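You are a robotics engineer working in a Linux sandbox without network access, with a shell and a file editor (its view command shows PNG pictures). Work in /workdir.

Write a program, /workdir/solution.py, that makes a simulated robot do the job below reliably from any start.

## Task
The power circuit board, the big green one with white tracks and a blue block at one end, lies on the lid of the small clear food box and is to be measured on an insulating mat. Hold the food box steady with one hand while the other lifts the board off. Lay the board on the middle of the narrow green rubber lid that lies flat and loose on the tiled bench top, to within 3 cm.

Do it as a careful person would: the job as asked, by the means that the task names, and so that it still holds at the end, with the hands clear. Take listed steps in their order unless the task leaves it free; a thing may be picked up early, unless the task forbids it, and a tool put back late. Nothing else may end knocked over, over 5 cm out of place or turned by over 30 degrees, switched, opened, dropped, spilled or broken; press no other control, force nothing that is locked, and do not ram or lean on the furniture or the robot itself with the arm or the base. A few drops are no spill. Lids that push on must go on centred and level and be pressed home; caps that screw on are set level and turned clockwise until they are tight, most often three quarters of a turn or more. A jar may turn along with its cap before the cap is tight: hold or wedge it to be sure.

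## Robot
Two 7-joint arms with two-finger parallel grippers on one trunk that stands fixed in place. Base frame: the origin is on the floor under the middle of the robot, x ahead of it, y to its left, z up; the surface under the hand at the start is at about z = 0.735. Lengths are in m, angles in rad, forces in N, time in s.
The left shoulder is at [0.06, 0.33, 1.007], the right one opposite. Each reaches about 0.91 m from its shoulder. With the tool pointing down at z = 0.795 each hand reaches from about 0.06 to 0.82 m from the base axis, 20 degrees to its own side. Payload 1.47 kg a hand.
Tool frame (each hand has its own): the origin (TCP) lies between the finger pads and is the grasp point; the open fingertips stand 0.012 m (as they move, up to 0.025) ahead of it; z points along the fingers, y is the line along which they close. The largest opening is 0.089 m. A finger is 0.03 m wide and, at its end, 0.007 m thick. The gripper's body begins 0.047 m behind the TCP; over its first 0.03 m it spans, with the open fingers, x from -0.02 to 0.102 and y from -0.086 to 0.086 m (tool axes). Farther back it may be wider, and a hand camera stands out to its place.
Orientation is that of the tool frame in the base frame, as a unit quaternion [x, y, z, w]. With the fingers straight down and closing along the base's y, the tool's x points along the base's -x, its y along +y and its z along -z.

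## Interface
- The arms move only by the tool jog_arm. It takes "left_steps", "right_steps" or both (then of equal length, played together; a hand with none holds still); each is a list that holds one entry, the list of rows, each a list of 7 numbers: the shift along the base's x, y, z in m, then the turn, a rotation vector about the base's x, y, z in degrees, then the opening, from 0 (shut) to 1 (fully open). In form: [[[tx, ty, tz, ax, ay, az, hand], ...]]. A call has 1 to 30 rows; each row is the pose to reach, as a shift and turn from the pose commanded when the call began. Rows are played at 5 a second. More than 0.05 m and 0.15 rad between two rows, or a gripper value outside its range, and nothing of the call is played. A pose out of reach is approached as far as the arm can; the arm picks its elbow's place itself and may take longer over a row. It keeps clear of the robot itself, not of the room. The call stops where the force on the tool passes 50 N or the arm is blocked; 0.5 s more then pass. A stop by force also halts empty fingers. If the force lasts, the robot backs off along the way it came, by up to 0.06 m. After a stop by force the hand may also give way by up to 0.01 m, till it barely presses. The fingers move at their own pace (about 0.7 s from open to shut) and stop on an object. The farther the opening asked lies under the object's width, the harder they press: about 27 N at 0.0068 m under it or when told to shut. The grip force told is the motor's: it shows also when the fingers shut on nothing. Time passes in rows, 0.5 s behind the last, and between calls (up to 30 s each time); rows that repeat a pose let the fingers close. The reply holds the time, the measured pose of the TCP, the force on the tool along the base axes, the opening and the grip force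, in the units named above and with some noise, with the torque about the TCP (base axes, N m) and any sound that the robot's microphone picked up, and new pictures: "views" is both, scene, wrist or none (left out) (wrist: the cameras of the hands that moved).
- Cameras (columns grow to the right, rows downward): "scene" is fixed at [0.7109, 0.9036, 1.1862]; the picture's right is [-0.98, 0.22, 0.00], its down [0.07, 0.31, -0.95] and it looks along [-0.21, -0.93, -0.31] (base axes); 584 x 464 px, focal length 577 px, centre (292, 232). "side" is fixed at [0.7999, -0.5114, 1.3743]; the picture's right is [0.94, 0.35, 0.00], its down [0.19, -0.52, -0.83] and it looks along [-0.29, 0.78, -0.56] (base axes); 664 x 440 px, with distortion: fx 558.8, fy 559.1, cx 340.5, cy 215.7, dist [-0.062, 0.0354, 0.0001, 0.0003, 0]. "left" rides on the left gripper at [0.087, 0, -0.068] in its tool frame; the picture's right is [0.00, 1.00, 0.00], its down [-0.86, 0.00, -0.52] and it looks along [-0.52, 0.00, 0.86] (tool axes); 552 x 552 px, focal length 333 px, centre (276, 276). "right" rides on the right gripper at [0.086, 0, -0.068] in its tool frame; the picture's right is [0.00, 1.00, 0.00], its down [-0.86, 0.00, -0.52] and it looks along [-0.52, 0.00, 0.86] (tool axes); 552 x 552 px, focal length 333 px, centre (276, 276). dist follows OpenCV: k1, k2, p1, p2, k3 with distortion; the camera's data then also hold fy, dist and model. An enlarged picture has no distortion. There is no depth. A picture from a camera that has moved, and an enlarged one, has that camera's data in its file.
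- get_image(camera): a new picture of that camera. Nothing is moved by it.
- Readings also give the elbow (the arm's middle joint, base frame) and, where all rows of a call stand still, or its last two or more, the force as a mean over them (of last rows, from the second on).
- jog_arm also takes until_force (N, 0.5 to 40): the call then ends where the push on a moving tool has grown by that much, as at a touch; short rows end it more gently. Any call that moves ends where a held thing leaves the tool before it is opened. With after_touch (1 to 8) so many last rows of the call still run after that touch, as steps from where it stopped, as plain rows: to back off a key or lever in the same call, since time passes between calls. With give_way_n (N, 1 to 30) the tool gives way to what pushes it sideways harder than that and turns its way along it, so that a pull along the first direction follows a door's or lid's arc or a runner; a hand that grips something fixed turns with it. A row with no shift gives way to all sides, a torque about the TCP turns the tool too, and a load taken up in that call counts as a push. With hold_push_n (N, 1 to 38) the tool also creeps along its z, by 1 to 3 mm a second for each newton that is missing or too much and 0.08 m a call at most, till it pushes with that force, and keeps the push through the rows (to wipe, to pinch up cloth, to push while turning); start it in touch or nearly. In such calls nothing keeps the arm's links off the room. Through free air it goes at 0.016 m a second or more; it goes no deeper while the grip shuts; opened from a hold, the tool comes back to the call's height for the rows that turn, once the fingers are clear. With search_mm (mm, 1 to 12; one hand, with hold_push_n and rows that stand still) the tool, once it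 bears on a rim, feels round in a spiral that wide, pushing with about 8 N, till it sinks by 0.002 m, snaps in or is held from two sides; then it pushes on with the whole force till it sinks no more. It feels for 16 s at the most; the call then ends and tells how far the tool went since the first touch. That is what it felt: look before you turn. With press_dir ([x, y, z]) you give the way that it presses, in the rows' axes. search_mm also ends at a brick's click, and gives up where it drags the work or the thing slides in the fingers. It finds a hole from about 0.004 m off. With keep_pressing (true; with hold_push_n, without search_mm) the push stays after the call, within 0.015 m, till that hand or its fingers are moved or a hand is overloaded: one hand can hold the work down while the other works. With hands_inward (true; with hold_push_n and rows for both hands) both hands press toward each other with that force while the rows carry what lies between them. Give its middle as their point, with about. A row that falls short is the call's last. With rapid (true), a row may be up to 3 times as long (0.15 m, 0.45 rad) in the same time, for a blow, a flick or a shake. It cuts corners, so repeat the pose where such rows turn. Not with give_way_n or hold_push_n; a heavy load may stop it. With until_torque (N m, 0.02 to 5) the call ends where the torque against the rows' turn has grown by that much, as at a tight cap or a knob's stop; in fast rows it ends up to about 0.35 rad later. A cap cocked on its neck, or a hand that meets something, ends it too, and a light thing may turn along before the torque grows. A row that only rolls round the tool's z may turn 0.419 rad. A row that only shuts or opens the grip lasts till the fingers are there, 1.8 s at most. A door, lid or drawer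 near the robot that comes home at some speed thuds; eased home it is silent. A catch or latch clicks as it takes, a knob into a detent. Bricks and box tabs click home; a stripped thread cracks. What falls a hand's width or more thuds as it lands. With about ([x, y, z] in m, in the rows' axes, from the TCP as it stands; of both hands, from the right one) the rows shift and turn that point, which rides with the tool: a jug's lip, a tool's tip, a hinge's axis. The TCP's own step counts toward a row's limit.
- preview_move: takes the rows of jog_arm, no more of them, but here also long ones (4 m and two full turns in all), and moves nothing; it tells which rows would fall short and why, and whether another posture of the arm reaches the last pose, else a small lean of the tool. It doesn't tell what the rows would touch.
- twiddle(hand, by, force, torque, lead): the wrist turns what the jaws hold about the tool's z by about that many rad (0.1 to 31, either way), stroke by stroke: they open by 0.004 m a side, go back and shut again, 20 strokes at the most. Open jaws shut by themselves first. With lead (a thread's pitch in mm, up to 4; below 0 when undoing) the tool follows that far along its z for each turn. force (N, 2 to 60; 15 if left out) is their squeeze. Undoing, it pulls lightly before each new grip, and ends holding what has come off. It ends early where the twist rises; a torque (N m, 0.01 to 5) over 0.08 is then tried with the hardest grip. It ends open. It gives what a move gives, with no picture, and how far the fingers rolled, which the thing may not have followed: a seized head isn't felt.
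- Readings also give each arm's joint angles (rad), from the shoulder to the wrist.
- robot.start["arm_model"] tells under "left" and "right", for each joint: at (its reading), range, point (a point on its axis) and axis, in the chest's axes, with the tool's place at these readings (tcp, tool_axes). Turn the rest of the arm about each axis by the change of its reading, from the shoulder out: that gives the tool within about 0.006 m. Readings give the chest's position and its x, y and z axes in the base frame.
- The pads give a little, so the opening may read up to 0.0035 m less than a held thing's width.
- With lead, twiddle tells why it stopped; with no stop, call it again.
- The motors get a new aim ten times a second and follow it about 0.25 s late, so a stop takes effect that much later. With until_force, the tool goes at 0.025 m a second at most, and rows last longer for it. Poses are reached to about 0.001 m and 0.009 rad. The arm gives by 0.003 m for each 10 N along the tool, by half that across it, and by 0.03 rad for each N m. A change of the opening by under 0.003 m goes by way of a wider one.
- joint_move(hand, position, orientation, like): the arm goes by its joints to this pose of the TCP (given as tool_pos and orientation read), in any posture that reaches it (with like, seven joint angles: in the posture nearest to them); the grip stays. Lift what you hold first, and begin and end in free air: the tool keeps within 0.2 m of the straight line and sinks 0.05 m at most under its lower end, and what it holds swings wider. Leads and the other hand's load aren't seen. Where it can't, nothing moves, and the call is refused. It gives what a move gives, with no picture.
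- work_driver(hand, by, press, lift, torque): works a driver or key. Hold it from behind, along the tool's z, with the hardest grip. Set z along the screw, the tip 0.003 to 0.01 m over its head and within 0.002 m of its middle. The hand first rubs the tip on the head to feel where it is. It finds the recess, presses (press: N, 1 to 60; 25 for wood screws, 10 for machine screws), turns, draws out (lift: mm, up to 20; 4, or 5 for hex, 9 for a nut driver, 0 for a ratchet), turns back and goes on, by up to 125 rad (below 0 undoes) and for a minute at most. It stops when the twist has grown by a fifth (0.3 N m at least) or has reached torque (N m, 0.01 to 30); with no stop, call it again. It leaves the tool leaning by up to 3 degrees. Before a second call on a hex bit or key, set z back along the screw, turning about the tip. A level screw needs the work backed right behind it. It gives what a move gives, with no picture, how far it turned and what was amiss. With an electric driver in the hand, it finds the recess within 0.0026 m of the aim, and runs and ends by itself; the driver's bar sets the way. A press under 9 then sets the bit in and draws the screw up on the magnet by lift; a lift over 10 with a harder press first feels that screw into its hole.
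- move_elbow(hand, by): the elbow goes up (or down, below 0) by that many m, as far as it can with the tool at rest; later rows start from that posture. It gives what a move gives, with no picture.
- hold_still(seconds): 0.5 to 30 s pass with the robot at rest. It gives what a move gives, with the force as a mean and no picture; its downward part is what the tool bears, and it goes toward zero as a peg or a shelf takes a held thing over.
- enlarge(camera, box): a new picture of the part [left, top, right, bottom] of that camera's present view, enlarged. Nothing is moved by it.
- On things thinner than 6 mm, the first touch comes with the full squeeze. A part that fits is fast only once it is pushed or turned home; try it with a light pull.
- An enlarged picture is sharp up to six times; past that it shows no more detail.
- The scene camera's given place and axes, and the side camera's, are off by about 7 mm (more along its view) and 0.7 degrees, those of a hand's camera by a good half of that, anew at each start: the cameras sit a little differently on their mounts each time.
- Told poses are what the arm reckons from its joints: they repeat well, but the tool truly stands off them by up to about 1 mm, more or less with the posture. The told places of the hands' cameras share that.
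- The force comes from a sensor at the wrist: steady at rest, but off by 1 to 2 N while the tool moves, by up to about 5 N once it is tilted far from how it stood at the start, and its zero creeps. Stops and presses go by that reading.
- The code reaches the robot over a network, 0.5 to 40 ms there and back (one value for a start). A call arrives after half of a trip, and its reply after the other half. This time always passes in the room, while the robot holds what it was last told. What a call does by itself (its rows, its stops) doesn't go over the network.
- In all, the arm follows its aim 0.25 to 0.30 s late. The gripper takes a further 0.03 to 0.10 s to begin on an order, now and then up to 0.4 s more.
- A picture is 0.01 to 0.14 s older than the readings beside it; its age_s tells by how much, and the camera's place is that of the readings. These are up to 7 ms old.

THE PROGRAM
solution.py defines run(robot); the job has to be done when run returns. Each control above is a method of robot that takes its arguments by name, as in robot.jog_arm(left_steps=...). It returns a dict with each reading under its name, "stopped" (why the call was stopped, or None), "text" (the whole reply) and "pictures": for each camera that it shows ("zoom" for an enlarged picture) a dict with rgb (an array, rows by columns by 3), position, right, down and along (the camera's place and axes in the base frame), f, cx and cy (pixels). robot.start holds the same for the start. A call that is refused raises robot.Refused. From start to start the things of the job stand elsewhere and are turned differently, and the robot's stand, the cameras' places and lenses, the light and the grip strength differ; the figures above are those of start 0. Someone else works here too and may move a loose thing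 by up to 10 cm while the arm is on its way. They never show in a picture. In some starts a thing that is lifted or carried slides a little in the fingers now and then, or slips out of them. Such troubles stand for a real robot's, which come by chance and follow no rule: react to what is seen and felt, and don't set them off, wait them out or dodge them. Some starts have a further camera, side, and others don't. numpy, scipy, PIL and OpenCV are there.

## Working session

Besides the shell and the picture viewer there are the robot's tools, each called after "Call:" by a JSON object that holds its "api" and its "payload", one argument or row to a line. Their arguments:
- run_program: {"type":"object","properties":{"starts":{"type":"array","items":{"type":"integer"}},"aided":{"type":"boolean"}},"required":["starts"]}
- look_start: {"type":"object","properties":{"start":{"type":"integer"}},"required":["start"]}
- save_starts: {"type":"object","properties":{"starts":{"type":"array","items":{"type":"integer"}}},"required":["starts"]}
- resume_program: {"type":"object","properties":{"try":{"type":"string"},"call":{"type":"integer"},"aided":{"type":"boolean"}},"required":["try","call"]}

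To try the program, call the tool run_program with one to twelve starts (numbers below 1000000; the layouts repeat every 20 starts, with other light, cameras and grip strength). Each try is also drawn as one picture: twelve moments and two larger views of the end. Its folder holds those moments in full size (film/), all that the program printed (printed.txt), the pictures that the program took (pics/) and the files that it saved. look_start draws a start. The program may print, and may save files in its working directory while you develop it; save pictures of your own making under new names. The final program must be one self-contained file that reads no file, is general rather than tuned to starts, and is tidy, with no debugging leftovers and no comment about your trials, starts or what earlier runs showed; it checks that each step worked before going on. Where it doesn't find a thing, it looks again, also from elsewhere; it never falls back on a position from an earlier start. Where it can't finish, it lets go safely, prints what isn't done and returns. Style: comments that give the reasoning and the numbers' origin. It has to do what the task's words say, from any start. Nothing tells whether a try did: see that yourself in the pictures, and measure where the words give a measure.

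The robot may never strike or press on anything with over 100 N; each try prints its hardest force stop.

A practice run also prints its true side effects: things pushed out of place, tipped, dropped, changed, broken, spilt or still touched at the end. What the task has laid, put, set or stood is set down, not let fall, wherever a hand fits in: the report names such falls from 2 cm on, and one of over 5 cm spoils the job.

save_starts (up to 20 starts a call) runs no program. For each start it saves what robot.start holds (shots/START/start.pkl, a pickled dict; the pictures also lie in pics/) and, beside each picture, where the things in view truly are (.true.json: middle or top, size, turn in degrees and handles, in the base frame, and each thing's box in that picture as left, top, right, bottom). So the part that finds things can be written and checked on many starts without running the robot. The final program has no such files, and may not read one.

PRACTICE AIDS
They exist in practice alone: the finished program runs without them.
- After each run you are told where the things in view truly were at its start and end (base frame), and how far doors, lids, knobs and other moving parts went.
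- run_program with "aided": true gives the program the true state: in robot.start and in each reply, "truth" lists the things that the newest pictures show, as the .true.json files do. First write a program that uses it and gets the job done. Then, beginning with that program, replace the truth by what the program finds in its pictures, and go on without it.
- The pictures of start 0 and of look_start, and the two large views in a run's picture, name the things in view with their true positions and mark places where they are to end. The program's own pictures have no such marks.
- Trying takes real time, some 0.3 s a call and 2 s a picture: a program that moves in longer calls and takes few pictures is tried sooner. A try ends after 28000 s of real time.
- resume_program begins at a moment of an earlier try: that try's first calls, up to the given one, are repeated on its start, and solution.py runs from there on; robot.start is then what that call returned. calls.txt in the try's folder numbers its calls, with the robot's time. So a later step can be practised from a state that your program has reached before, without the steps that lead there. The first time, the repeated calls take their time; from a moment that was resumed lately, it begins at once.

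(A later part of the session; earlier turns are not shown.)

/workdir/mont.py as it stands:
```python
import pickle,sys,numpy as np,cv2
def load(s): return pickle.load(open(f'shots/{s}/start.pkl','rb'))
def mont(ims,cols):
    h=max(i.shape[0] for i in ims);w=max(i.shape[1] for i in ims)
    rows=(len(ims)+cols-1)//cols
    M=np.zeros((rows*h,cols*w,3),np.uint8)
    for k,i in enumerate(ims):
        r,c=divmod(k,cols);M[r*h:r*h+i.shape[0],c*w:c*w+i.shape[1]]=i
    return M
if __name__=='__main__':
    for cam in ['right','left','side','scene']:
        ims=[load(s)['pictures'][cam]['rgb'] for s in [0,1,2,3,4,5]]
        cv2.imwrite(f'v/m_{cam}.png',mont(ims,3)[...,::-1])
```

Call:
{"api": "run_program", "payload": {
  "starts": [30012,30113,30214,30315,30416,30517,30618,30719,30820,30921,31022,31123]
}}

```text
start 30012: the program ran to its end; ended at 85 s after 76 calls; force stops 0; side effects: none; picture: runs/024_start30012/film.png
truly, at the start (base frame, m): small food box middle [0.855, 0.006, 0.797], turned -112.0 degrees; power circuit board middle [0.844, 0.011, 0.829], turned -77.0 degrees; spare green lid middle [0.503, 0.18, 0.737], turned 104.0 degrees; soldering gun plug middle [0.568, -0.125, 0.773], turned -99.0 degrees; power strip switch middle [0.599, -0.13, 0.765], turned to 12.0 degrees (shut -12.0, open 12.0); soldering gun cord middle [0.629, -0.121, 0.758]; power strip middle [0.647, -0.137, 0.748], turned -99.0 degrees; red multimeter probe middle [0.72, 0.015, 0.739], turned 70.0 degrees; red analogue probe middle [0.781, -0.166, 0.784], turned -161.0 degrees; red clip lead middle [0.717, 0.078, 0.75]; steel wire middle [0.797, -0.2, 0.782], turned -90.0 degrees; steel cap middle [0.741, -0.277, 0.743], turned -90.0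 degrees; black analogue probe middle [0.803, -0.072, 0.784], turned 122.0 degrees; black clip lead middle [0.719, 0.092, 0.752]; red clip jaw middle [0.769, 0.063, 0.787], turned to -0.0 degrees (shut 0.0, open 28.0); crocodile clip middle [0.77, 0.062, 0.782], turned -40.0 degrees
truly, at the end (base frame, m): small food box middle [0.854, 0.006, 0.797], turned -112.0 degrees; power circuit board middle [0.501, 0.182, 0.751], turned 14.0 degrees; spare green lid middle [0.503, 0.18, 0.737], turned 104.0 degrees; soldering gun plug middle [0.568, -0.125, 0.773], turned -99.0 degrees; power strip switch middle [0.599, -0.13, 0.765], turned to 12.0 degrees (shut -12.0, open 12.0); soldering gun cord middle [0.629, -0.121, 0.758]; power strip middle [0.647, -0.137, 0.748], turned -99.0 degrees; red clip lead middle [0.717, 0.078, 0.75]; red multimeter probe middle [0.72, 0.015, 0.739], turned 70.0 degrees; black clip lead middle [0.719, 0.092, 0.752]; crocodile clip middle [0.77, 0.062, 0.782], turned -40.0 degrees; red clip jaw middle [0.769, 0.063, 0.787], turned to -0.0 degrees (shut 0.0, open 28.0); crocodile clip middle [0.785, 0.078, 0.782], turned 10.0 degrees; black clip jaw middle [0.784, 0.078, 0.787], turned to -0.0 degrees (shut 0.0, open 28.0); red multimeter lead middle [0.809, 0.083, 0.774]; black multimeter probe middle [0.829, 0.128, 0.784], turned 1.0 degrees
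truly, parts that move: power strip switch turns from -12 (shut) to 12 (open) degrees: 12 at the start, 12 to 12 on the way, 12 at the end; red clip jaw turns from 0 (shut) to 28 (open) degrees: -0 at the start, -0 to -0 on the way, -0 at the end; black clip jaw turns from 0 (shut) to 28 (open) degrees: -0 at the start, -0 to -0 on the way, -0 at the end; front stand clip turns from 0 (shut) to 28 (open) degrees: -0 at the start, -0 to -0 on the way, -0 at the end; soldering gun trigger slides from 0 (shut) to 4 (open) mm: -0 at the start, -0 to -0 on the way, -0 at the end; combination pliers handle turns from 0 (shut) to 32 (open) degrees: -0 at the start, -0 to -0 on the way, -0 at the end
Done: the board lies on the middle of the rubber lid.

start 30113: the program ran to its end; ended at 85 s after 76 calls; force stops 0; side effects: none; picture: runs/024_start30113/film.png
truly, at the start (base frame, m): small food box middle [0.805, 0.056, 0.797], turned -112.0 degrees; power circuit board middle [0.794, 0.061, 0.829], turned -77.0 degrees; spare green lid middle [0.4, 0.137, 0.737], turned -90.0 degrees; soldering gun plug middle [0.518, -0.075, 0.773], turned -99.0 degrees; power strip switch middle [0.549, -0.08, 0.765], turned to 12.0 degrees (shut -12.0, open 12.0); soldering gun cord middle [0.579, -0.071, 0.758]; power strip middle [0.597, -0.087, 0.748], turned -99.0 degrees; steel cap middle [0.691, -0.227, 0.743], turned -90.0 degrees; steel wire middle [0.747, -0.15, 0.782], turned -90.0 degrees; thermostat middle [0.74, -0.236, 0.79], turned -55.0 degrees; red analogue probe middle [0.731, -0.116, 0.784], turned -161.0 degrees; black clip lead middle [0.669, 0.142, 0.752]; red clip lead middle [0.667, 0.128, 0.75]; fan plug middle [0.722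, -0.305, 0.769], turned -100.0 degrees; red clip jaw middle [0.719, 0.113, 0.787], turned to -0.0 degrees (shut 0.0, open 28.0); red multimeter probe middle [0.67, 0.065, 0.739], turned 70.0 degrees
truly, at the end (base frame, m): small food box middle [0.805, 0.054, 0.797], turned -112.0 degrees; power circuit board middle [0.401, 0.138, 0.751], turned 1.0 degrees; spare green lid middle [0.4, 0.137, 0.737], turned -90.0 degrees; soldering gun plug middle [0.518, -0.075, 0.773], turned -99.0 degrees; power strip switch middle [0.549, -0.08, 0.765], turned to 12.0 degrees (shut -12.0, open 12.0); soldering gun cord middle [0.579, -0.071, 0.758]; power strip middle [0.597, -0.087, 0.748], turned -99.0 degrees; red multimeter probe middle [0.67, 0.065, 0.739], turned 70.0 degrees; green carrier bag middle [0.608, 0.587, 0.762]; key scrap board middle [0.625, 0.505, 0.746], turned -80.0 degrees; red clip lead middle [0.667, 0.128, 0.75]; yellow scrap board middle [0.648, 0.528, 0.758], turned -58.0 degrees; black clip lead middle [0.669, 0.142, 0.752]
truly, parts that move: power strip switch turns from -12 (shut) to 12 (open) degrees: 12 at the start, 12 to 12 on the way, 12 at the end; red clip jaw turns from 0 (shut) to 28 (open) degrees: -0 at the start, -0 to -0 on the way, -0 at the end; black clip jaw turns from 0 (shut) to 28 (open) degrees: -0 at the start, -0 to -0 on the way, -0 at the end; front stand clip turns from 0 (shut) to 28 (open) degrees: -0 at the start, -0 to -0 on the way, -0 at the end; soldering gun trigger slides from 0 (shut) to 4 (open) mm: -0 at the start, -0 to -0 on the way, -0 at the end; combination pliers handle turns from 0 (shut) to 32 (open) degrees: -0 at the start, -0 to -0 on the way, -0 at the end
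Done: the board lies on the middle of the rubber lid.

start 30214: the program ran to its end; ended at 83 s after 76 calls; force stops 0; side effects: none; picture: runs/024_start30214/film.png
truly, at the start (base frame, m): small food box middle [0.805, 0.056, 0.797], turned -112.0 degrees; power circuit board middle [0.794, 0.061, 0.829], turned -77.0 degrees; spare green lid middle [0.46, 0.276, 0.737], turned -71.0 degrees; soldering gun plug middle [0.518, -0.074, 0.773], turned -99.0 degrees; power strip switch middle [0.55, -0.08, 0.765], turned to 12.0 degrees (shut -12.0, open 12.0); soldering gun cord middle [0.579, -0.071, 0.758]; power strip middle [0.597, -0.087, 0.748], turned -99.0 degrees; key scrap board middle [0.625, 0.505, 0.746], turned -80.0 degrees; yellow scrap board middle [0.648, 0.528, 0.758], turned -58.0 degrees; black clip lead middle [0.669, 0.143, 0.752]; green carrier bag middle [0.608, 0.587, 0.762]; long nose pliers middle [0.779, 0.319, 0.785], turned -98.0 degrees; long nose pliers handle middle [0.765, 0.34, 0.785], turned to 0.0 degrees (shut 0.0, open 32.0); red clip lead middle [0.667, 0.128, 0.75]
truly, at the end (base frame, m): small food box middle [0.806, 0.055, 0.797], turned -112.0 degrees; power circuit board middle [0.46, 0.278, 0.751], turned 19.0 degrees; spare green lid middle [0.46, 0.276, 0.737], turned -71.0 degrees; soldering gun plug middle [0.518, -0.074, 0.773], turned -99.0 degrees; power strip switch middle [0.55, -0.08, 0.765], turned to 12.0 degrees (shut -12.0, open 12.0); soldering gun cord middle [0.579, -0.071, 0.758]; red clip lead middle [0.667, 0.128, 0.75]; black clip lead middle [0.669, 0.143, 0.752]; red multimeter probe middle [0.67, 0.066, 0.739], turned 70.0 degrees; power strip middle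 [0.597, -0.087, 0.748], turned -99.0 degrees; crocodile clip middle [0.72, 0.112, 0.782], turned -40.0 degrees; red clip jaw middle [0.719, 0.113, 0.787], turned to -0.0 degrees (shut 0.0, open 28.0); crocodile clip middle [0.735, 0.128, 0.782], turned 10.0 degrees; black clip jaw middle [0.734, 0.128, 0.787], turned to -0.0 degrees (shut 0.0, open 28.0); red multimeter lead middle [0.759, 0.133, 0.774]; black multimeter lead middle [0.753, 0.207, 0.776]
truly, parts that move: power strip switch turns from -12 (shut) to 12 (open) degrees: 12 at the start, 12 to 12 on the way, 12 at the end; long nose pliers handle turns from 0 (shut) to 32 (open) degrees: 0 at the start, 0 to 0 on the way, 0 at the end; black clip jaw turns from 0 (shut) to 28 (open) degrees: -0 at the start, -0 to -0 on the way, -0 at the end; red clip jaw turns from 0 (shut) to 28 (open) degrees: -0 at the start, -0 to -0 on the way, -0 at the end; front stand clip turns from 0 (shut) to 28 (open) degrees: -0 at the start, -0 to -0 on the way, -0 at the end; soldering gun trigger slides from 0 (shut) to 4 (open) mm: -0 at the start, -0 to -0 on the way, -0 at the end; combination pliers handle turns from 0 (shut) to 32 (open) degrees: -0 at the start, -0 to -0 on the way, -0 at the end
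Done: the board lies on the middle of the rubber lid.

start 30315: the program ran to its end; ended at 93 s after 90 calls; force stops 0; side effects: none; picture: runs/024_start30315/film.png
truly, at the start (base frame, m): small food box middle [0.805, 0.056, 0.797], turned -112.0 degrees; power circuit board middle [0.794, 0.061, 0.829], turned -77.0 degrees; spare green lid middle [0.341, 0.084, 0.737], turned -30.0 degrees; soldering gun plug middle [0.518, -0.075, 0.773], turned -99.0 degrees; power strip switch middle [0.549, -0.08, 0.765], turned to 12.0 degrees (shut -12.0, open 12.0); soldering gun cord middle [0.579, -0.071, 0.758]; power strip middle [0.597, -0.087, 0.748], turned -99.0 degrees; steel wire middle [0.747, -0.15, 0.782], turned -90.0 degrees; red analogue probe middle [0.731, -0.116, 0.784], turned -161.0 degrees; steel cap middle [0.691, -0.227, 0.743], turned -90.0 degrees; thermostat middle [0.74, -0.236, 0.79], turned -55.0 degrees; red multimeter probe middle [0.67, 0.065, 0.739], turned 70.0 degrees; black analogue probe middle [0.753, -0.022, 0.784], turned 122.0 degrees; black clip lead middle [0.669, 0.142, 0.752]; red clip lead middle [0.667, 0.128, 0.75]; paper scrap middle [0.766, -0.031, 0.78], its own corners [[0.731, -0.018, 0.78], [0.744, -0.061, 0.78], [0.802, -0.044, 0.78], [0.789, -0.001, 0.78]], 100% lying open
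truly, at the end (base frame, m): small food box middle [0.806, 0.054, 0.797], turned -112.0 degrees; power circuit board middle [0.343, 0.083, 0.751], turned -120.0 degrees; spare green lid middle [0.341, 0.084, 0.737], turned -30.0 degrees; soldering gun plug middle [0.518, -0.075, 0.773], turned -99.0 degrees; green carrier bag middle [0.608, 0.587, 0.762]; key scrap board middle [0.625, 0.505, 0.746], turned -80.0 degrees; yellow scrap board middle [0.648, 0.528, 0.758], turned -58.0 degrees; power strip switch middle [0.549, -0.08, 0.765], turned to 12.0 degrees (shut -12.0, open 12.0)
truly, parts that move: power strip switch turns from -12 (shut) to 12 (open) degrees: 12 at the start, 12 to 12 on the way, 12 at the end; red clip jaw turns from 0 (shut) to 28 (open) degrees: -0 at the start, -0 to -0 on the way, -0 at the end; black clip jaw turns from 0 (shut) to 28 (open) degrees: -0 at the start, -0 to -0 on the way, -0 at the end; front stand clip turns from 0 (shut) to 28 (open) degrees: -0 at the start, -0 to -0 on the way, -0 at the end; soldering gun trigger slides from 0 (shut) to 4 (open) mm: -0 at the start, -0 to -0 on the way, -0 at the end; combination pliers handle turns from 0 (shut) to 32 (open) degrees: -0 at the start, -0 to -0 on the way, -0 at the end
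The board slipped out of the fingers; it is picked up again.
Done: the board lies on the middle of the rubber lid.

start 30416: the program ran to its end; ended at 97 s after 93 calls; force stops 0; side effects: none; picture: runs/024_start30416/film.png
truly, at the start (base frame, m): small food box middle [0.805, 0.106, 0.797], turned -112.0 degrees; power circuit board middle [0.794, 0.111, 0.829], turned -77.0 degrees; spare green lid middle [0.398, 0.187, 0.737], turned -159.0 degrees; soldering gun plug middle [0.518, -0.024, 0.773], turned -99.0 degrees; power strip switch middle [0.55, -0.03, 0.765], turned to 12.0 degrees (shut -12.0, open 12.0); soldering gun cord middle [0.579, -0.021, 0.758]; power strip middle [0.597, -0.037, 0.748], turned -99.0 degrees; black clip lead middle [0.669, 0.193, 0.752]; red clip lead middle [0.667, 0.178, 0.75]; red clip jaw middle [0.719, 0.163, 0.787], turned to -0.0 degrees (shut 0.0, open 28.0); crocodile clip middle [0.72, 0.162, 0.782], turned -40.0 degrees; red multimeter probe middle [0.67, 0.116, 0.739], turned 70.0 degrees; black clip jaw middle [0.734, 0.178, 0.787], turned to -0.0 degrees (shut 0.0, open 28.0); crocodile clip middle [0.735, 0.178, 0.782], turned 10.0 degrees
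truly, at the end (base frame, m): small food box middle [0.806, 0.105, 0.797], turned -113.0 degrees; power circuit board middle [0.4, 0.19, 0.751], turned -68.0 degrees; spare green lid middle [0.398, 0.187, 0.737], turned -159.0 degrees; soldering gun plug middle [0.518, -0.024, 0.773], turned -99.0 degrees; red clip lead middle [0.666, 0.182, 0.75]; power strip switch middle [0.55, -0.03, 0.765], turned to 12.0 degrees (shut -12.0, open 12.0); black clip lead middle [0.671, 0.195, 0.752]; fan cord middle [0.623, -0.437, 0.742]; block battery middle [0.559, -0.63, 0.744], turned 80.0 degrees; soldering gun cord middle [0.579, -0.021, 0.758]; red multimeter probe middle [0.67, 0.115, 0.739], turned 70.0 degrees
truly, parts that move: power strip switch turns from -12 (shut) to 12 (open) degrees: 12 at the start, 12 to 12 on the way, 12 at the end; red clip jaw turns from 0 (shut) to 28 (open) degrees: -0 at the start, -0 to -0 on the way, -0 at the end; black clip jaw turns from 0 (shut) to 28 (open) degrees: -0 at the start, -0 to -0 on the way, -0 at the end; soldering gun trigger slides from 0 (shut) to 4 (open) mm: -0 at the start, -0 to -0 on the way, -0 at the end; combination pliers handle turns from 0 (shut) to 32 (open) degrees: -0 at the start, -0 to 0.6 on the way, 0.6 at the end; front stand clip turns from 0 (shut) to 28 (open) degrees: -0 at the start, -0 to -0 on the way, -0 at the end; long nose pliers handle turns from 0 (shut) to 32 (open) degrees: 0 at the start, 0 to 0 on the way, 0 at the end
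The board slipped out of the fingers; it is picked up again.
Done: the board lies on the middle of the rubber lid.

start 30517: the program ran to its end; ended at 89 s after 87 calls; force stops 0; side effects: none; picture: runs/024_start30517/film.png
truly, at the start (base frame, m): small food box middle [0.805, 0.056, 0.797], turned -112.0 degrees; power circuit board middle [0.794, 0.061, 0.829], turned -77.0 degrees; spare green lid middle [0.471, 0.264, 0.737], turned 98.0 degrees; soldering gun plug middle [0.518, -0.075, 0.773], turned -99.0 degrees; power strip switch middle [0.549, -0.08, 0.765], turned to 12.0 degrees (shut -12.0, open 12.0); soldering gun cord middle [0.579, -0.071, 0.758]; power strip middle [0.597, -0.087, 0.748], turned -99.0 degrees; black clip lead middle [0.669, 0.142, 0.752]; red multimeter probe middle [0.67, 0.065, 0.739], turned 70.0 degrees; red clip lead middle [0.667, 0.128, 0.75]; red clip jaw middle [0.719, 0.113, 0.787], turned to -0.0 degrees (shut 0.0, open 28.0); crocodile clip middle [0.72, 0.112, 0.782], turned -40.0 degrees; black clip jaw middle [0.734, 0.128, 0.787], turned to -0.0 degrees (shut 0.0, open 28.0); crocodile clip middle [0.735, 0.128, 0.782], turned 10.0 degrees
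truly, at the end (base frame, m): small food box middle [0.802, 0.057, 0.797], turned -112.0 degrees; power circuit board middle [0.472, 0.264, 0.751], turned 8.0 degrees; spare green lid middle [0.471, 0.264, 0.737], turned 98.0 degrees; soldering gun plug middle [0.518, -0.075, 0.773], turned -99.0 degrees; power strip switch middle [0.549, -0.08, 0.765], turned to 12.0 degrees (shut -12.0, open 12.0); soldering gun cord middle [0.579, -0.071, 0.758]; red clip lead middle [0.667, 0.128, 0.75]; black clip lead middle [0.669, 0.142, 0.752]; red multimeter probe middle [0.67, 0.065, 0.739], turned 70.0 degrees; power strip middle [0.597, -0.087, 0.748], turned -99.0 degrees; crocodile clip middle [0.72, 0.112, 0.782], turned -40.0 degrees; red clip jaw middle [0.719, 0.113, 0.787], turned to -0.0 degrees (shut 0.0, open 28.0); crocodile clip middle [0.735, 0.128, 0.782], turned 10.0 degrees; black clip jaw middle [0.734, 0.128, 0.787], turned to -0.0 degrees (shut 0.0, open 28.0); red multimeter lead middle [0.759, 0.133, 0.774]; black multimeter lead middle [0.753, 0.206, 0.776]
truly, parts that move: power strip switch turns from -12 (shut) to 12 (open) degrees: 12 at the start, 12 to 12 on the way, 12 at the end; red clip jaw turns from 0 (shut) to 28 (open) degrees: -0 at the start, -0 to -0 on the way, -0 at the end; black clip jaw turns from 0 (shut) to 28 (open) degrees: -0 at the start, -0 to -0 on the way, -0 at the end; front stand clip turns from 0 (shut) to 28 (open) degrees: -0 at the start, -0 to -0 on the way, -0 at the end; soldering gun trigger slides from 0 (shut) to 4 (open) mm: -0 at the start, -0 to -0 on the way, -0 at the end; combination pliers handle turns from 0 (shut) to 32 (open) degrees: -0 at the start, -0 to -0 on the way, -0 at the end
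The board slipped out of the fingers; it is picked up again.
Done: the board lies on the middle of the rubber lid.

start 30618: the program ran to its end; ended at 83 s after 75 calls; force stops 0; side effects: none; picture: runs/024_start30618/film.png
truly, at the start (base frame, m): small food box middle [0.805, 0.056, 0.797], turned -112.0 degrees; power circuit board middle [0.794, 0.061, 0.829], turned -77.0 degrees; spare green lid middle [0.296, 0.183, 0.737], turned -132.0 degrees; soldering gun plug middle [0.518, -0.075, 0.773], turned -99.0 degrees; power strip switch middle [0.549, -0.08, 0.765], turned to 12.0 degrees (shut -12.0, open 12.0); soldering gun cord middle [0.579, -0.071, 0.758]; power strip middle [0.597, -0.087, 0.748], turned -99.0 degrees; red multimeter probe middle [0.67, 0.065, 0.739], turned 70.0 degrees; red analogue probe middle [0.731, -0.116, 0.784], turned -161.0 degrees; steel wire middle [0.747, -0.15, 0.782], turned -90.0 degrees; steel cap middle [0.691, -0.227, 0.743], turned -90.0 degrees; black analogue probe middle [0.753, -0.022, 0.784], turned 122.0 degrees; paper scrap middle [0.766, -0.031, 0.78], its own corners [[0.731, -0.018, 0.78], [0.744, -0.061, 0.78], [0.802, -0.044, 0.78], [0.789, -0.001, 0.78]], 100% lying open; thermostat middle [0.74, -0.236, 0.79], turned -55.0 degrees; red clip lead middle [0.667, 0.128, 0.75]; red clip jaw middle [0.719, 0.113, 0.787], turned to -0.0 degrees (shut 0.0, open 28.0)
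truly, at the end (base frame, m): small food box middle [0.806, 0.053, 0.797], turned -112.0 degrees; power circuit board middle [0.295, 0.186, 0.751], turned -42.0 degrees; spare green lid middle [0.296, 0.183, 0.737], turned -132.0 degrees; soldering gun plug middle [0.518, -0.075, 0.773], turned -99.0 degrees; power strip switch middle [0.549, -0.08, 0.765], turned to 12.0 degrees (shut -12.0, open 12.0); soldering gun cord middle [0.579, -0.071, 0.758]; power strip middle [0.597, -0.087, 0.748], turned -99.0 degrees; red multimeter probe middle [0.67, 0.065, 0.739], turned 70.0 degrees; green carrier bag middle [0.608, 0.587, 0.762]; key scrap board middle [0.625, 0.505, 0.746], turned -80.0 degrees; yellow scrap board middle [0.648, 0.528, 0.758], turned -58.0 degrees; red clip lead middle [0.667, 0.128, 0.75]; black clip lead middle [0.669, 0.142, 0.752]
truly, parts that move: power strip switch turns from -12 (shut) to 12 (open) degrees: 12 at the start, 12 to 12 on the way, 12 at the end; red clip jaw turns from 0 (shut) to 28 (open) degrees: -0 at the start, -0 to -0 on the way, -0 at the end; black clip jaw turns from 0 (shut) to 28 (open) degrees: -0 at the start, -0 to -0 on the way, -0 at the end; front stand clip turns from 0 (shut) to 28 (open) degrees: -0 at the start, -0 to -0 on the way, -0 at the end; soldering gun trigger slides from 0 (shut) to 4 (open) mm: -0 at the start, -0 to -0 on the way, -0 at the end; combination pliers handle turns from 0 (shut) to 32 (open) degrees: -0 at the start, -0 to -0 on the way, -0 at the end
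Done: the board lies on the middle of the rubber lid.

start 30719: the program ran to its end; ended at 79 s after 75 calls; force stops 0; side effects: none; picture: runs/024_start30719/film.png
truly, at the start (base frame, m): small food box middle [0.805, 0.056, 0.797], turned -112.0 degrees; power circuit board middle [0.794, 0.061, 0.829], turned -77.0 degrees; spare green lid middle [0.34, 0.172, 0.737], turned -169.0 degrees; soldering gun plug middle [0.518, -0.075, 0.773], turned -99.0 degrees; power strip switch middle [0.549, -0.08, 0.765], turned to 12.0 degrees (shut -12.0, open 12.0); soldering gun cord middle [0.579, -0.071, 0.758]; power strip middle [0.597, -0.087, 0.748], turned -99.0 degrees; red analogue probe middle [0.731, -0.116, 0.784], turned -161.0 degrees; steel wire middle [0.747, -0.15, 0.782], turned -90.0 degrees; red multimeter probe middle [0.67, 0.065, 0.739], turned 70.0 degrees; steel cap middle [0.691, -0.227, 0.743], turned -90.0 degrees; thermostat middle [0.74, -0.236, 0.79], turned -55.0 degrees; black analogue probe middle [0.753, -0.022, 0.784], turned 122.0 degrees; paper scrap middle [0.766, -0.031, 0.78], its own corners [[0.731, -0.018, 0.78], [0.744, -0.061, 0.78], [0.802, -0.044, 0.78], [0.789, -0.001, 0.78]], 100% lying open; red clip jaw middle [0.719, 0.113, 0.787], turned to -0.0 degrees (shut 0.0, open 28.0); red clip lead middle [0.667, 0.128, 0.75]
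truly, at the end (base frame, m): small food box middle [0.806, 0.054, 0.797], turned -112.0 degrees; power circuit board middle [0.341, 0.174, 0.751], turned -78.0 degrees; spare green lid middle [0.34, 0.172, 0.737], turned -169.0 degrees; soldering gun plug middle [0.518, -0.075, 0.773], turned -99.0 degrees; power strip switch middle [0.549, -0.08, 0.765], turned to 12.0 degrees (shut -12.0, open 12.0); soldering gun cord middle [0.579, -0.071, 0.758]; green carrier bag middle [0.608, 0.587, 0.762]; key scrap board middle [0.625, 0.505, 0.746], turned -80.0 degrees; yellow scrap board middle [0.648, 0.528, 0.758], turned -58.0 degrees; power strip middle [0.597, -0.087, 0.748], turned -99.0 degrees
truly, parts that move: power strip switch turns from -12 (shut) to 12 (open) degrees: 12 at the start, 12 to 12 on the way, 12 at the end; red clip jaw turns from 0 (shut) to 28 (open) degrees: -0 at the start, -0 to -0 on the way, -0 at the end; black clip jaw turns from 0 (shut) to 28 (open) degrees: -0 at the start, -0 to -0 on the way, -0 at the end; front stand clip turns from 0 (shut) to 28 (open) degrees: -0 at the start, -0 to -0 on the way, -0 at the end; soldering gun trigger slides from 0 (shut) to 4 (open) mm: -0 at the start, -0 to -0 on the way, -0 at the end; combination pliers handle turns from 0 (shut) to 32 (open) degrees: -0 at the start, -0 to -0 on the way, -0 at the end
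Done: the board lies on the middle of the rubber lid.

start 30820: the program ran to its end; ended at 76 s after 74 calls; force stops 0; side effects: none; picture: runs/024_start30820/film.png
truly, at the start (base frame, m): small food box middle [0.805, 0.106, 0.797], turned -112.0 degrees; power circuit board middle [0.794, 0.111, 0.829], turned -77.0 degrees; spare green lid middle [0.387, 0.146, 0.737], turned -89.0 degrees; soldering gun plug middle [0.518, -0.025, 0.773], turned -99.0 degrees; power strip switch middle [0.55, -0.03, 0.765], turned to 12.0 degrees (shut -12.0, open 12.0); soldering gun cord middle [0.579, -0.021, 0.758]; power strip middle [0.597, -0.037, 0.748], turned -99.0 degrees; long nose pliers middle [0.779, 0.369, 0.785], turned -98.0 degrees; long nose pliers handle middle [0.765, 0.39, 0.785], turned to 0.0 degrees (shut 0.0, open 32.0); black multimeter lead middle [0.753, 0.256, 0.776]; solder spool middle [0.786, 0.326, 0.79], turned -70.0 degrees; black clip lead middle [0.669, 0.192, 0.752]; black multimeter probe middle [0.779, 0.228, 0.784], turned 1.0 degrees; black clip jaw middle [0.734, 0.178, 0.787], turned to -0.0 degrees (shut 0.0, open 28.0); red clip jaw middle [0.719, 0.163, 0.787], turned to -0.0 degrees (shut 0.0, open 28.0); crocodile clip middle [0.72, 0.162, 0.782], turned -40.0 degrees
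truly, at the end (base frame, m): small food box middle [0.806, 0.106, 0.797], turned -113.0 degrees; power circuit board middle [0.387, 0.149, 0.751], turned 1.0 degrees; spare green lid middle [0.387, 0.146, 0.737], turned -89.0 degrees; soldering gun plug middle [0.518, -0.025, 0.773], turned -99.0 degrees; power strip switch middle [0.55, -0.03, 0.765], turned to 12.0 degrees (shut -12.0, open 12.0); soldering gun cord middle [0.579, -0.021, 0.758]; power strip middle [0.597, -0.037, 0.748], turned -99.0 degrees; key scrap board middle [0.625, 0.555, 0.746], turned -80.0 degrees; red multimeter probe middle [0.67, 0.115, 0.739], turned 70.0 degrees; green carrier bag middle [0.608, 0.637, 0.762]; yellow scrap board middle [0.648, 0.578, 0.758], turned -58.0 degrees
truly, parts that move: power strip switch turns from -12 (shut) to 12 (open) degrees: 12 at the start, 12 to 12 on the way, 12 at the end; long nose pliers handle turns from 0 (shut) to 32 (open) degrees: 0 at the start, 0 to 0 on the way, 0 at the end; black clip jaw turns from 0 (shut) to 28 (open) degrees: -0 at the start, -0 to -0 on the way, -0 at the end; red clip jaw turns from 0 (shut) to 28 (open) degrees: -0 at the start, -0 to -0 on the way, -0 at the end; cooker power key slides from 0 (shut) to 2 (open) mm: -0 at the start, -0 to -0 on the way, -0 at the end; front stand clip turns from 0 (shut) to 28 (open) degrees: -0 at the start, -0 to -0 on the way, -0 at the end; soldering gun trigger slides from 0 (shut) to 4 (open) mm: -0 at the start, -0 to -0 on the way, -0 at the end; combination pliers handle turns from 0 (shut) to 32 (open) degrees: -0 at the start, -0 to -0 on the way, -0 at the end
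Done: the board lies on the middle of the rubber lid.

start 30921: the program ran to its end; ended at 78 s after 75 calls; force stops 0; side effects: none; picture: runs/024_start30921/film.png
truly, at the start (base frame, m): small food box middle [0.855, 0.056, 0.797], turned -112.0 degrees; power circuit board middle [0.844, 0.061, 0.829], turned -77.0 degrees; spare green lid middle [0.496, 0.272, 0.737], turned 4.0 degrees; soldering gun plug middle [0.568, -0.075, 0.773], turned -99.0 degrees; power strip switch middle [0.599, -0.08, 0.765], turned to 12.0 degrees (shut -12.0, open 12.0); soldering gun cord middle [0.629, -0.071, 0.758]; power strip middle [0.647, -0.087, 0.748], turned -99.0 degrees; steel cap middle [0.741, -0.227, 0.743], turned -90.0 degrees; steel wire middle [0.797, -0.15, 0.782], turned -90.0 degrees; red analogue probe middle [0.781, -0.116, 0.784], turned -161.0 degrees; red multimeter probe middle [0.72, 0.065, 0.739], turned 70.0 degrees; thermostat middle [0.79, -0.236, 0.79], turned -55.0 degrees; black analogue probe middle [0.803, -0.022, 0.784], turned 122.0 degrees
truly, at the end (base frame, m): small food box middle [0.856, 0.053, 0.797], turned -112.0 degrees; power circuit board middle [0.497, 0.271, 0.751], turned -87.0 degrees; spare green lid middle [0.496, 0.272, 0.737], turned 4.0 degrees; soldering gun plug middle [0.568, -0.075, 0.773], turned -99.0 degrees; power strip switch middle [0.599, -0.08, 0.765], turned to 12.0 degrees (shut -12.0, open 12.0); soldering gun cord middle [0.629, -0.071, 0.758]; red clip lead middle [0.717, 0.128, 0.75]; black clip lead middle [0.719, 0.142, 0.752]; red multimeter probe middle [0.72, 0.065, 0.739], turned 70.0 degrees; power strip middle [0.647, -0.087, 0.748], turned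 -99.0 degrees; crocodile clip middle [0.77, 0.112, 0.782], turned -40.0 degrees; red clip jaw middle [0.769, 0.113, 0.787], turned to -0.0 degrees (shut 0.0, open 28.0); crocodile clip middle [0.785, 0.128, 0.782], turned 10.0 degrees; black clip jaw middle [0.784, 0.128, 0.787], turned to -0.0 degrees (shut 0.0, open 28.0); green carrier bag middle [0.658, 0.587, 0.762]
truly, parts that move: power strip switch turns from -12 (shut) to 12 (open) degrees: 12 at the start, 12 to 12 on the way, 12 at the end; black clip jaw turns from 0 (shut) to 28 (open) degrees: -0 at the start, -0 to -0 on the way, -0 at the end; red clip jaw turns from 0 (shut) to 28 (open) degrees: -0 at the start, -0 to -0 on the way, -0 at the end; soldering gun trigger slides from 0 (shut) to 4 (open) mm: -0 at the start, -0 to -0 on the way, -0 at the end; combination pliers handle turns from 0 (shut) to 32 (open) degrees: -0 at the start, -0 to -0 on the way, -0 at the end
Done: the board lies on the middle of the rubber lid.

start 31022: the program ran to its end; ended at 81 s after 77 calls; force stops 0; side effects: none; picture: runs/024_start31022/film.png
truly, at the start (base frame, m): small food box middle [0.805, 0.056, 0.797], turned -112.0 degrees; power circuit board middle [0.794, 0.061, 0.829], turned -77.0 degrees; spare green lid middle [0.472, 0.11, 0.737], turned -7.0 degrees; soldering gun plug middle [0.518, -0.075, 0.773], turned -99.0 degrees; power strip switch middle [0.549, -0.08, 0.765], turned to 12.0 degrees (shut -12.0, open 12.0); soldering gun cord middle [0.579, -0.071, 0.758]; power strip middle [0.597, -0.087, 0.748], turned -99.0 degrees; black clip lead middle [0.669, 0.142, 0.752]; red clip lead middle [0.667, 0.128, 0.75]
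truly, at the end (base frame, m): small food box middle [0.806, 0.054, 0.797], turned -112.0 degrees; power circuit board middle [0.47, 0.108, 0.751], turned -96.0 degrees; spare green lid middle [0.472, 0.11, 0.737], turned -7.0 degrees; soldering gun plug middle [0.518, -0.075, 0.773], turned -99.0 degrees; power strip switch middle [0.549, -0.08, 0.765], turned to 12.0 degrees (shut -12.0, open 12.0); soldering gun cord middle [0.579, -0.071, 0.758]; power strip middle [0.597, -0.087, 0.748], turned -99.0 degrees; red multimeter probe middle [0.67, 0.065, 0.739], turned 70.0 degrees; red clip lead middle [0.667, 0.128, 0.75]; black clip lead middle [0.669, 0.142, 0.752]; green carrier bag middle [0.608, 0.587, 0.762]; key scrap board middle [0.625, 0.505, 0.746], turned -80.0 degrees; yellow scrap board middle [0.648, 0.528, 0.758], turned -58.0 degrees; crocodile clip middle [0.72, 0.112, 0.782], turned -40.0 degrees; red clip jaw middle [0.719, 0.113, 0.787], turned to -0.0 degrees (shut 0.0, open 28.0); crocodile clip middle [0.735, 0.128, 0.782], turned 10.0 degrees
truly, parts that move: power strip switch turns from -12 (shut) to 12 (open) degrees: 12 at the start, 12 to 12 on the way, 12 at the end; black clip jaw turns from 0 (shut) to 28 (open) degrees: -0 at the start, -0 to -0 on the way, -0 at the end; red clip jaw turns from 0 (shut) to 28 (open) degrees: -0 at the start, -0 to -0 on the way, -0 at the end; front stand clip turns from 0 (shut) to 28 (open) degrees: -0 at the start, -0 to -0 on the way, -0 at the end; soldering gun trigger slides from 0 (shut) to 4 (open) mm: -0 at the start, -0 to -0 on the way, -0 at the end; combination pliers handle turns from 0 (shut) to 32 (open) degrees: -0 at the start, -0 to -0 on the way, -0 at the end
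Done: the board lies on the middle of the rubber lid.

start 31123: the program ran to its end; ended at 91 s after 89 calls; force stops 0; side effects: none; picture: runs/024_start31123/film.png
truly, at the start (base frame, m): small food box middle [0.855, 0.106, 0.797], turned -112.0 degrees; power circuit board middle [0.844, 0.111, 0.829], turned -77.0 degrees; spare green lid middle [0.483, 0.245, 0.737], turned -78.0 degrees; soldering gun plug middle [0.568, -0.025, 0.773], turned -99.0 degrees; power strip switch middle [0.6, -0.03, 0.765], turned to 12.0 degrees (shut -12.0, open 12.0); soldering gun cord middle [0.629, -0.021, 0.758]; power strip middle [0.647, -0.037, 0.748], turned -99.0 degrees
truly, at the end (base frame, m): small food box middle [0.854, 0.105, 0.797], turned -112.0 degrees; power circuit board middle [0.482, 0.246, 0.751], turned 12.0 degrees; spare green lid middle [0.483, 0.245, 0.737], turned -78.0 degrees; soldering gun plug middle [0.568, -0.025, 0.773], turned -99.0 degrees; power strip switch middle [0.6, -0.03, 0.765], turned to 12.0 degrees (shut -12.0, open 12.0); soldering gun cord middle [0.629, -0.021, 0.758]; power strip middle [0.647, -0.037, 0.748], turned -99.0 degrees; red multimeter probe middle [0.72, 0.115, 0.739], turned 70.0 degrees; red clip lead middle [0.717, 0.178, 0.75]; black clip lead middle [0.719, 0.192, 0.752]; crocodile clip middle [0.77, 0.162, 0.782], turned -40.0 degrees; red clip jaw middle [0.769, 0.163, 0.787], turned to -0.0 degrees (shut 0.0, open 28.0); crocodile clip middle [0.785, 0.178, 0.782], turned 10.0 degrees; black clip jaw middle [0.784, 0.178, 0.787], turned to -0.0 degrees (shut 0.0, open 28.0); black analogue probe middle [0.803, 0.028, 0.784], turned 122.0 degrees; red analogue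 probe middle [0.781, -0.066, 0.784], turned -161.0 degrees
truly, parts that move: power strip switch turns from -12 (shut) to 12 (open) degrees: 12 at the start, 12 to 12 on the way, 12 at the end; black clip jaw turns from 0 (shut) to 28 (open) degrees: -0 at the start, -0 to -0 on the way, -0 at the end; red clip jaw turns from 0 (shut) to 28 (open) degrees: -0 at the start, -0 to -0 on the way, -0 at the end; soldering gun trigger slides from 0 (shut) to 4 (open) mm: -0 at the start, -0 to -0 on the way, -0 at the end; front stand clip turns from 0 (shut) to 28 (open) degrees: -0 at the start, -0 to -0 on the way, -0 at the end; combination pliers handle turns from 0 (shut) to 32 (open) degrees: -0 at the start, -0 to -0 on the way, -0 at the end
The board slipped out of the fingers; it is picked up again.
Done: the board lies on the middle of the rubber lid.
```

View /workdir/runs/024_start30416/film.png

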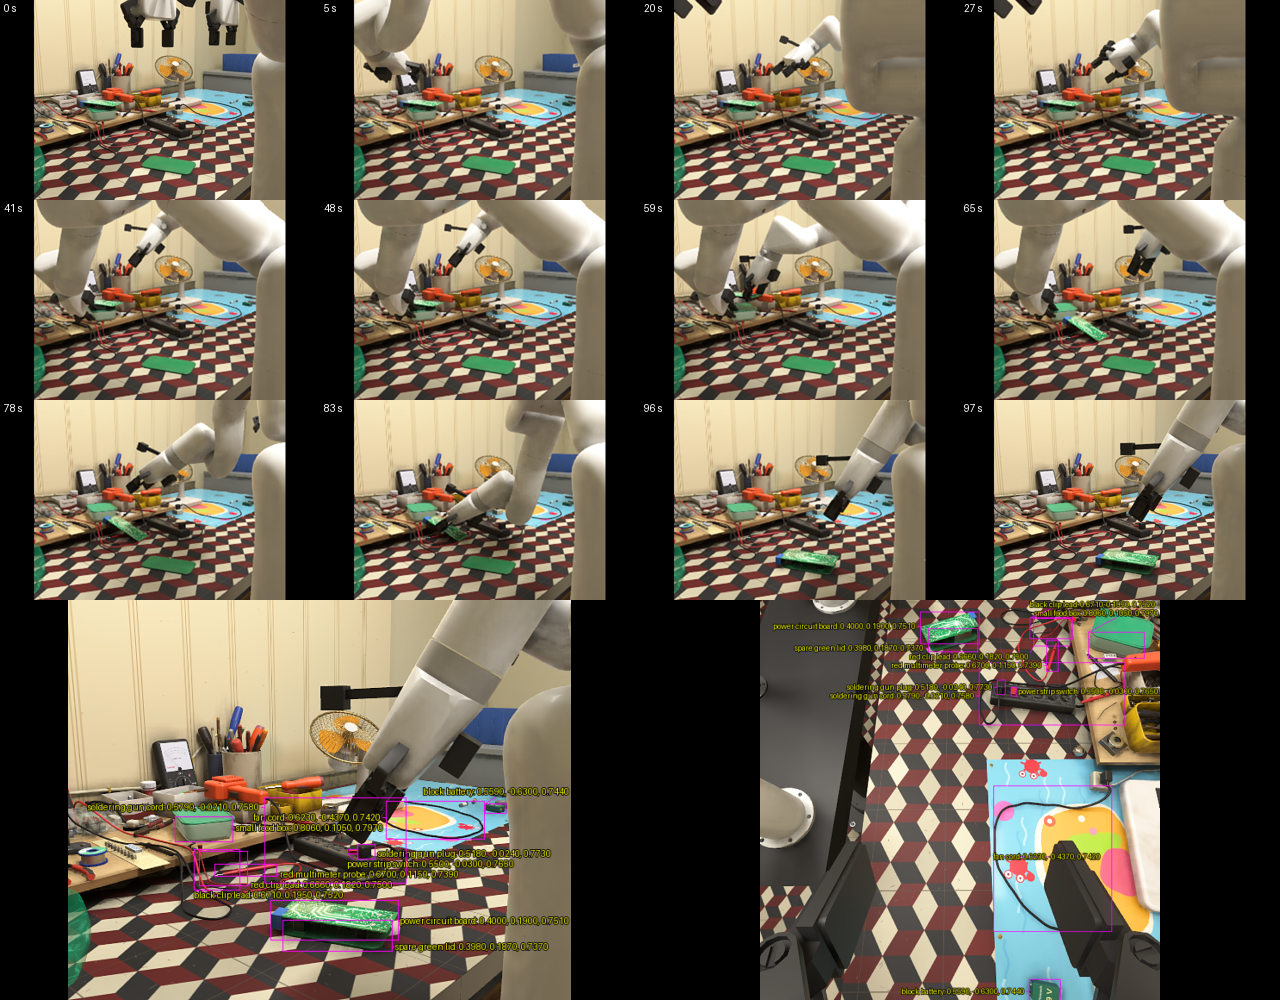

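```bash
cd /workdir && sed -n 45,95p runs/024_start30416/calls.txt | tr '\n' ';'; ls runs/024_start30416/pics | grep png | tr '\n' ' '; ls runs/024_start30416/film; grep -l "" runs/*/printed.txt | wc -l; python3 - <<'E'
import pickle,json,glob
for f in glob.glob('/workdir/shots/16/*.true.json')+glob.glob('/workdir/shots/16/pics/*.true.json'):
    d=json.load(open(f))
    for t in (d if isinstance(d,list) else d.get('things',[])):
        if 'combination' in t['name']: print(f,t)
E
```

```text
45 54.9 s jog_arm;46 56.5 s jog_arm;47 58.0 s jog_arm;48 59.3 s jog_arm;49 59.3 s get_image;50 61.4 s jog_arm;51 62.9 s jog_arm;52 64.6 s jog_arm;53 64.6 s get_image;54 66.8 s joint_move;55 66.8 s get_image;56 68.1 s jog_arm;57 69.0 s jog_arm;58 70.7 s jog_arm;59 73.9 s joint_move;60 73.9 s preview_move;61 75.0 s jog_arm;62 77.5 s joint_move;63 78.5 s jog_arm;64 78.5 s get_image;65 79.9 s jog_arm;66 79.9 s get_image;67 81.1 s jog_arm;68 82.6 s jog_arm;69 84.1 s jog_arm;70 85.5 s jog_arm;71 85.5 s get_image;72 87.1 s jog_arm;73 87.1 s get_image;74 87.2 s get_image;75 87.2 s get_image;76 87.3 s preview_move;77 89.3 s jog_arm;78 89.3 s get_image;79 89.4 s get_image;80 89.4 s get_image;81 90.4 s jog_arm;82 90.4 s get_image;83 90.5 s get_image;84 90.5 s get_image;85 92.7 s jog_arm;86 92.7 s get_image;87 93.9 s jog_arm;88 95.6 s jog_arm;89 95.7 s get_image;90 95.7 s preview_move;91 96.8 s jog_arm;92 96.8 s get_image;93 96.8 s get_image;000_left.png 000_right.png 000_scene.png 000_side.png 001_left.png 006_left.png 008_left.png 011_left.png 013_left.png 018_right.png 020_right.png 023_right.png 025_right.png 026_left.png 027_right.png 028_right.png 029_right.png 030_right.png 034_right.png 036_right.png 049_right.png 052_right.png 058_right.png 063_right.png 065_right.png 076_left.png 078_left.png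 084_left.png 086_left.png 087_left.png 088_right.png 092_left.png 093_left.png 094_right.png 096_left.png 097_left.png 098_right.png 100_left.png 104_left.png 107_left.png 108_left.png 00_0s.png
01_5s.png
02_20s.png
03_27s.png
04_41s.png
05_48s.png
06_59s.png
07_65s.png
08_78s.png
09_83s.png
10_96s.png
11_97s.png
89
```

```bash
cd /workdir && ls shots | tr '\n' ' '; ls shots/16 shots/16/* | head -20; python3 - <<'E'
import json,glob
seen=set()
for f in glob.glob('/workdir/shots/*/**/*.true.json',recursive=True):
    d=json.load(open(f))
    L=d if isinstance(d,list) else sum((v for v in d.values() if isinstance(v,list)),[])
    box=[t for t in L if isinstance(t,dict) and t.get('name')=='small food box']
    for t in L:
        if isinstance(t,dict) and 'combination' in t.get('name','') and box and t['name'] not in seen:
            seen.add(t['name']); print(f,t,box[0])
E
```

```text
0 1 10 11 12 13 14 15 16 17 18 19 2 20 21 22 23 24 25 26 27 28 29 3 30 31 32 33 34 35 36 37 38 39 4 5 6 7 8 9 shots/16/start.pkl

shots/16:
pics
start.pkl

shots/16/pics:
000_left.json
000_left.png
000_left.true.json
000_right.json
000_right.png
000_right.true.json
000_scene.json
000_scene.png
000_scene.true.json
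000_side.json
000_side.png
000_side.true.json
```

```bash
cd /workdir && python3 -c "
import cv2
from mont import mont
d='runs/024_start30416/film/'
ims=[cv2.imread(d+n+'.png') for n in ['03_27s','05_48s','07_65s','09_83s']]
ims=[cv2.resize(i[130:400,0:360],None,fx=2,fy=2,interpolation=cv2.INTER_CUBIC) for i in ims]
cv2.imwrite('v/a.png',mont(ims,2))
"
```

```text
(no output)
```

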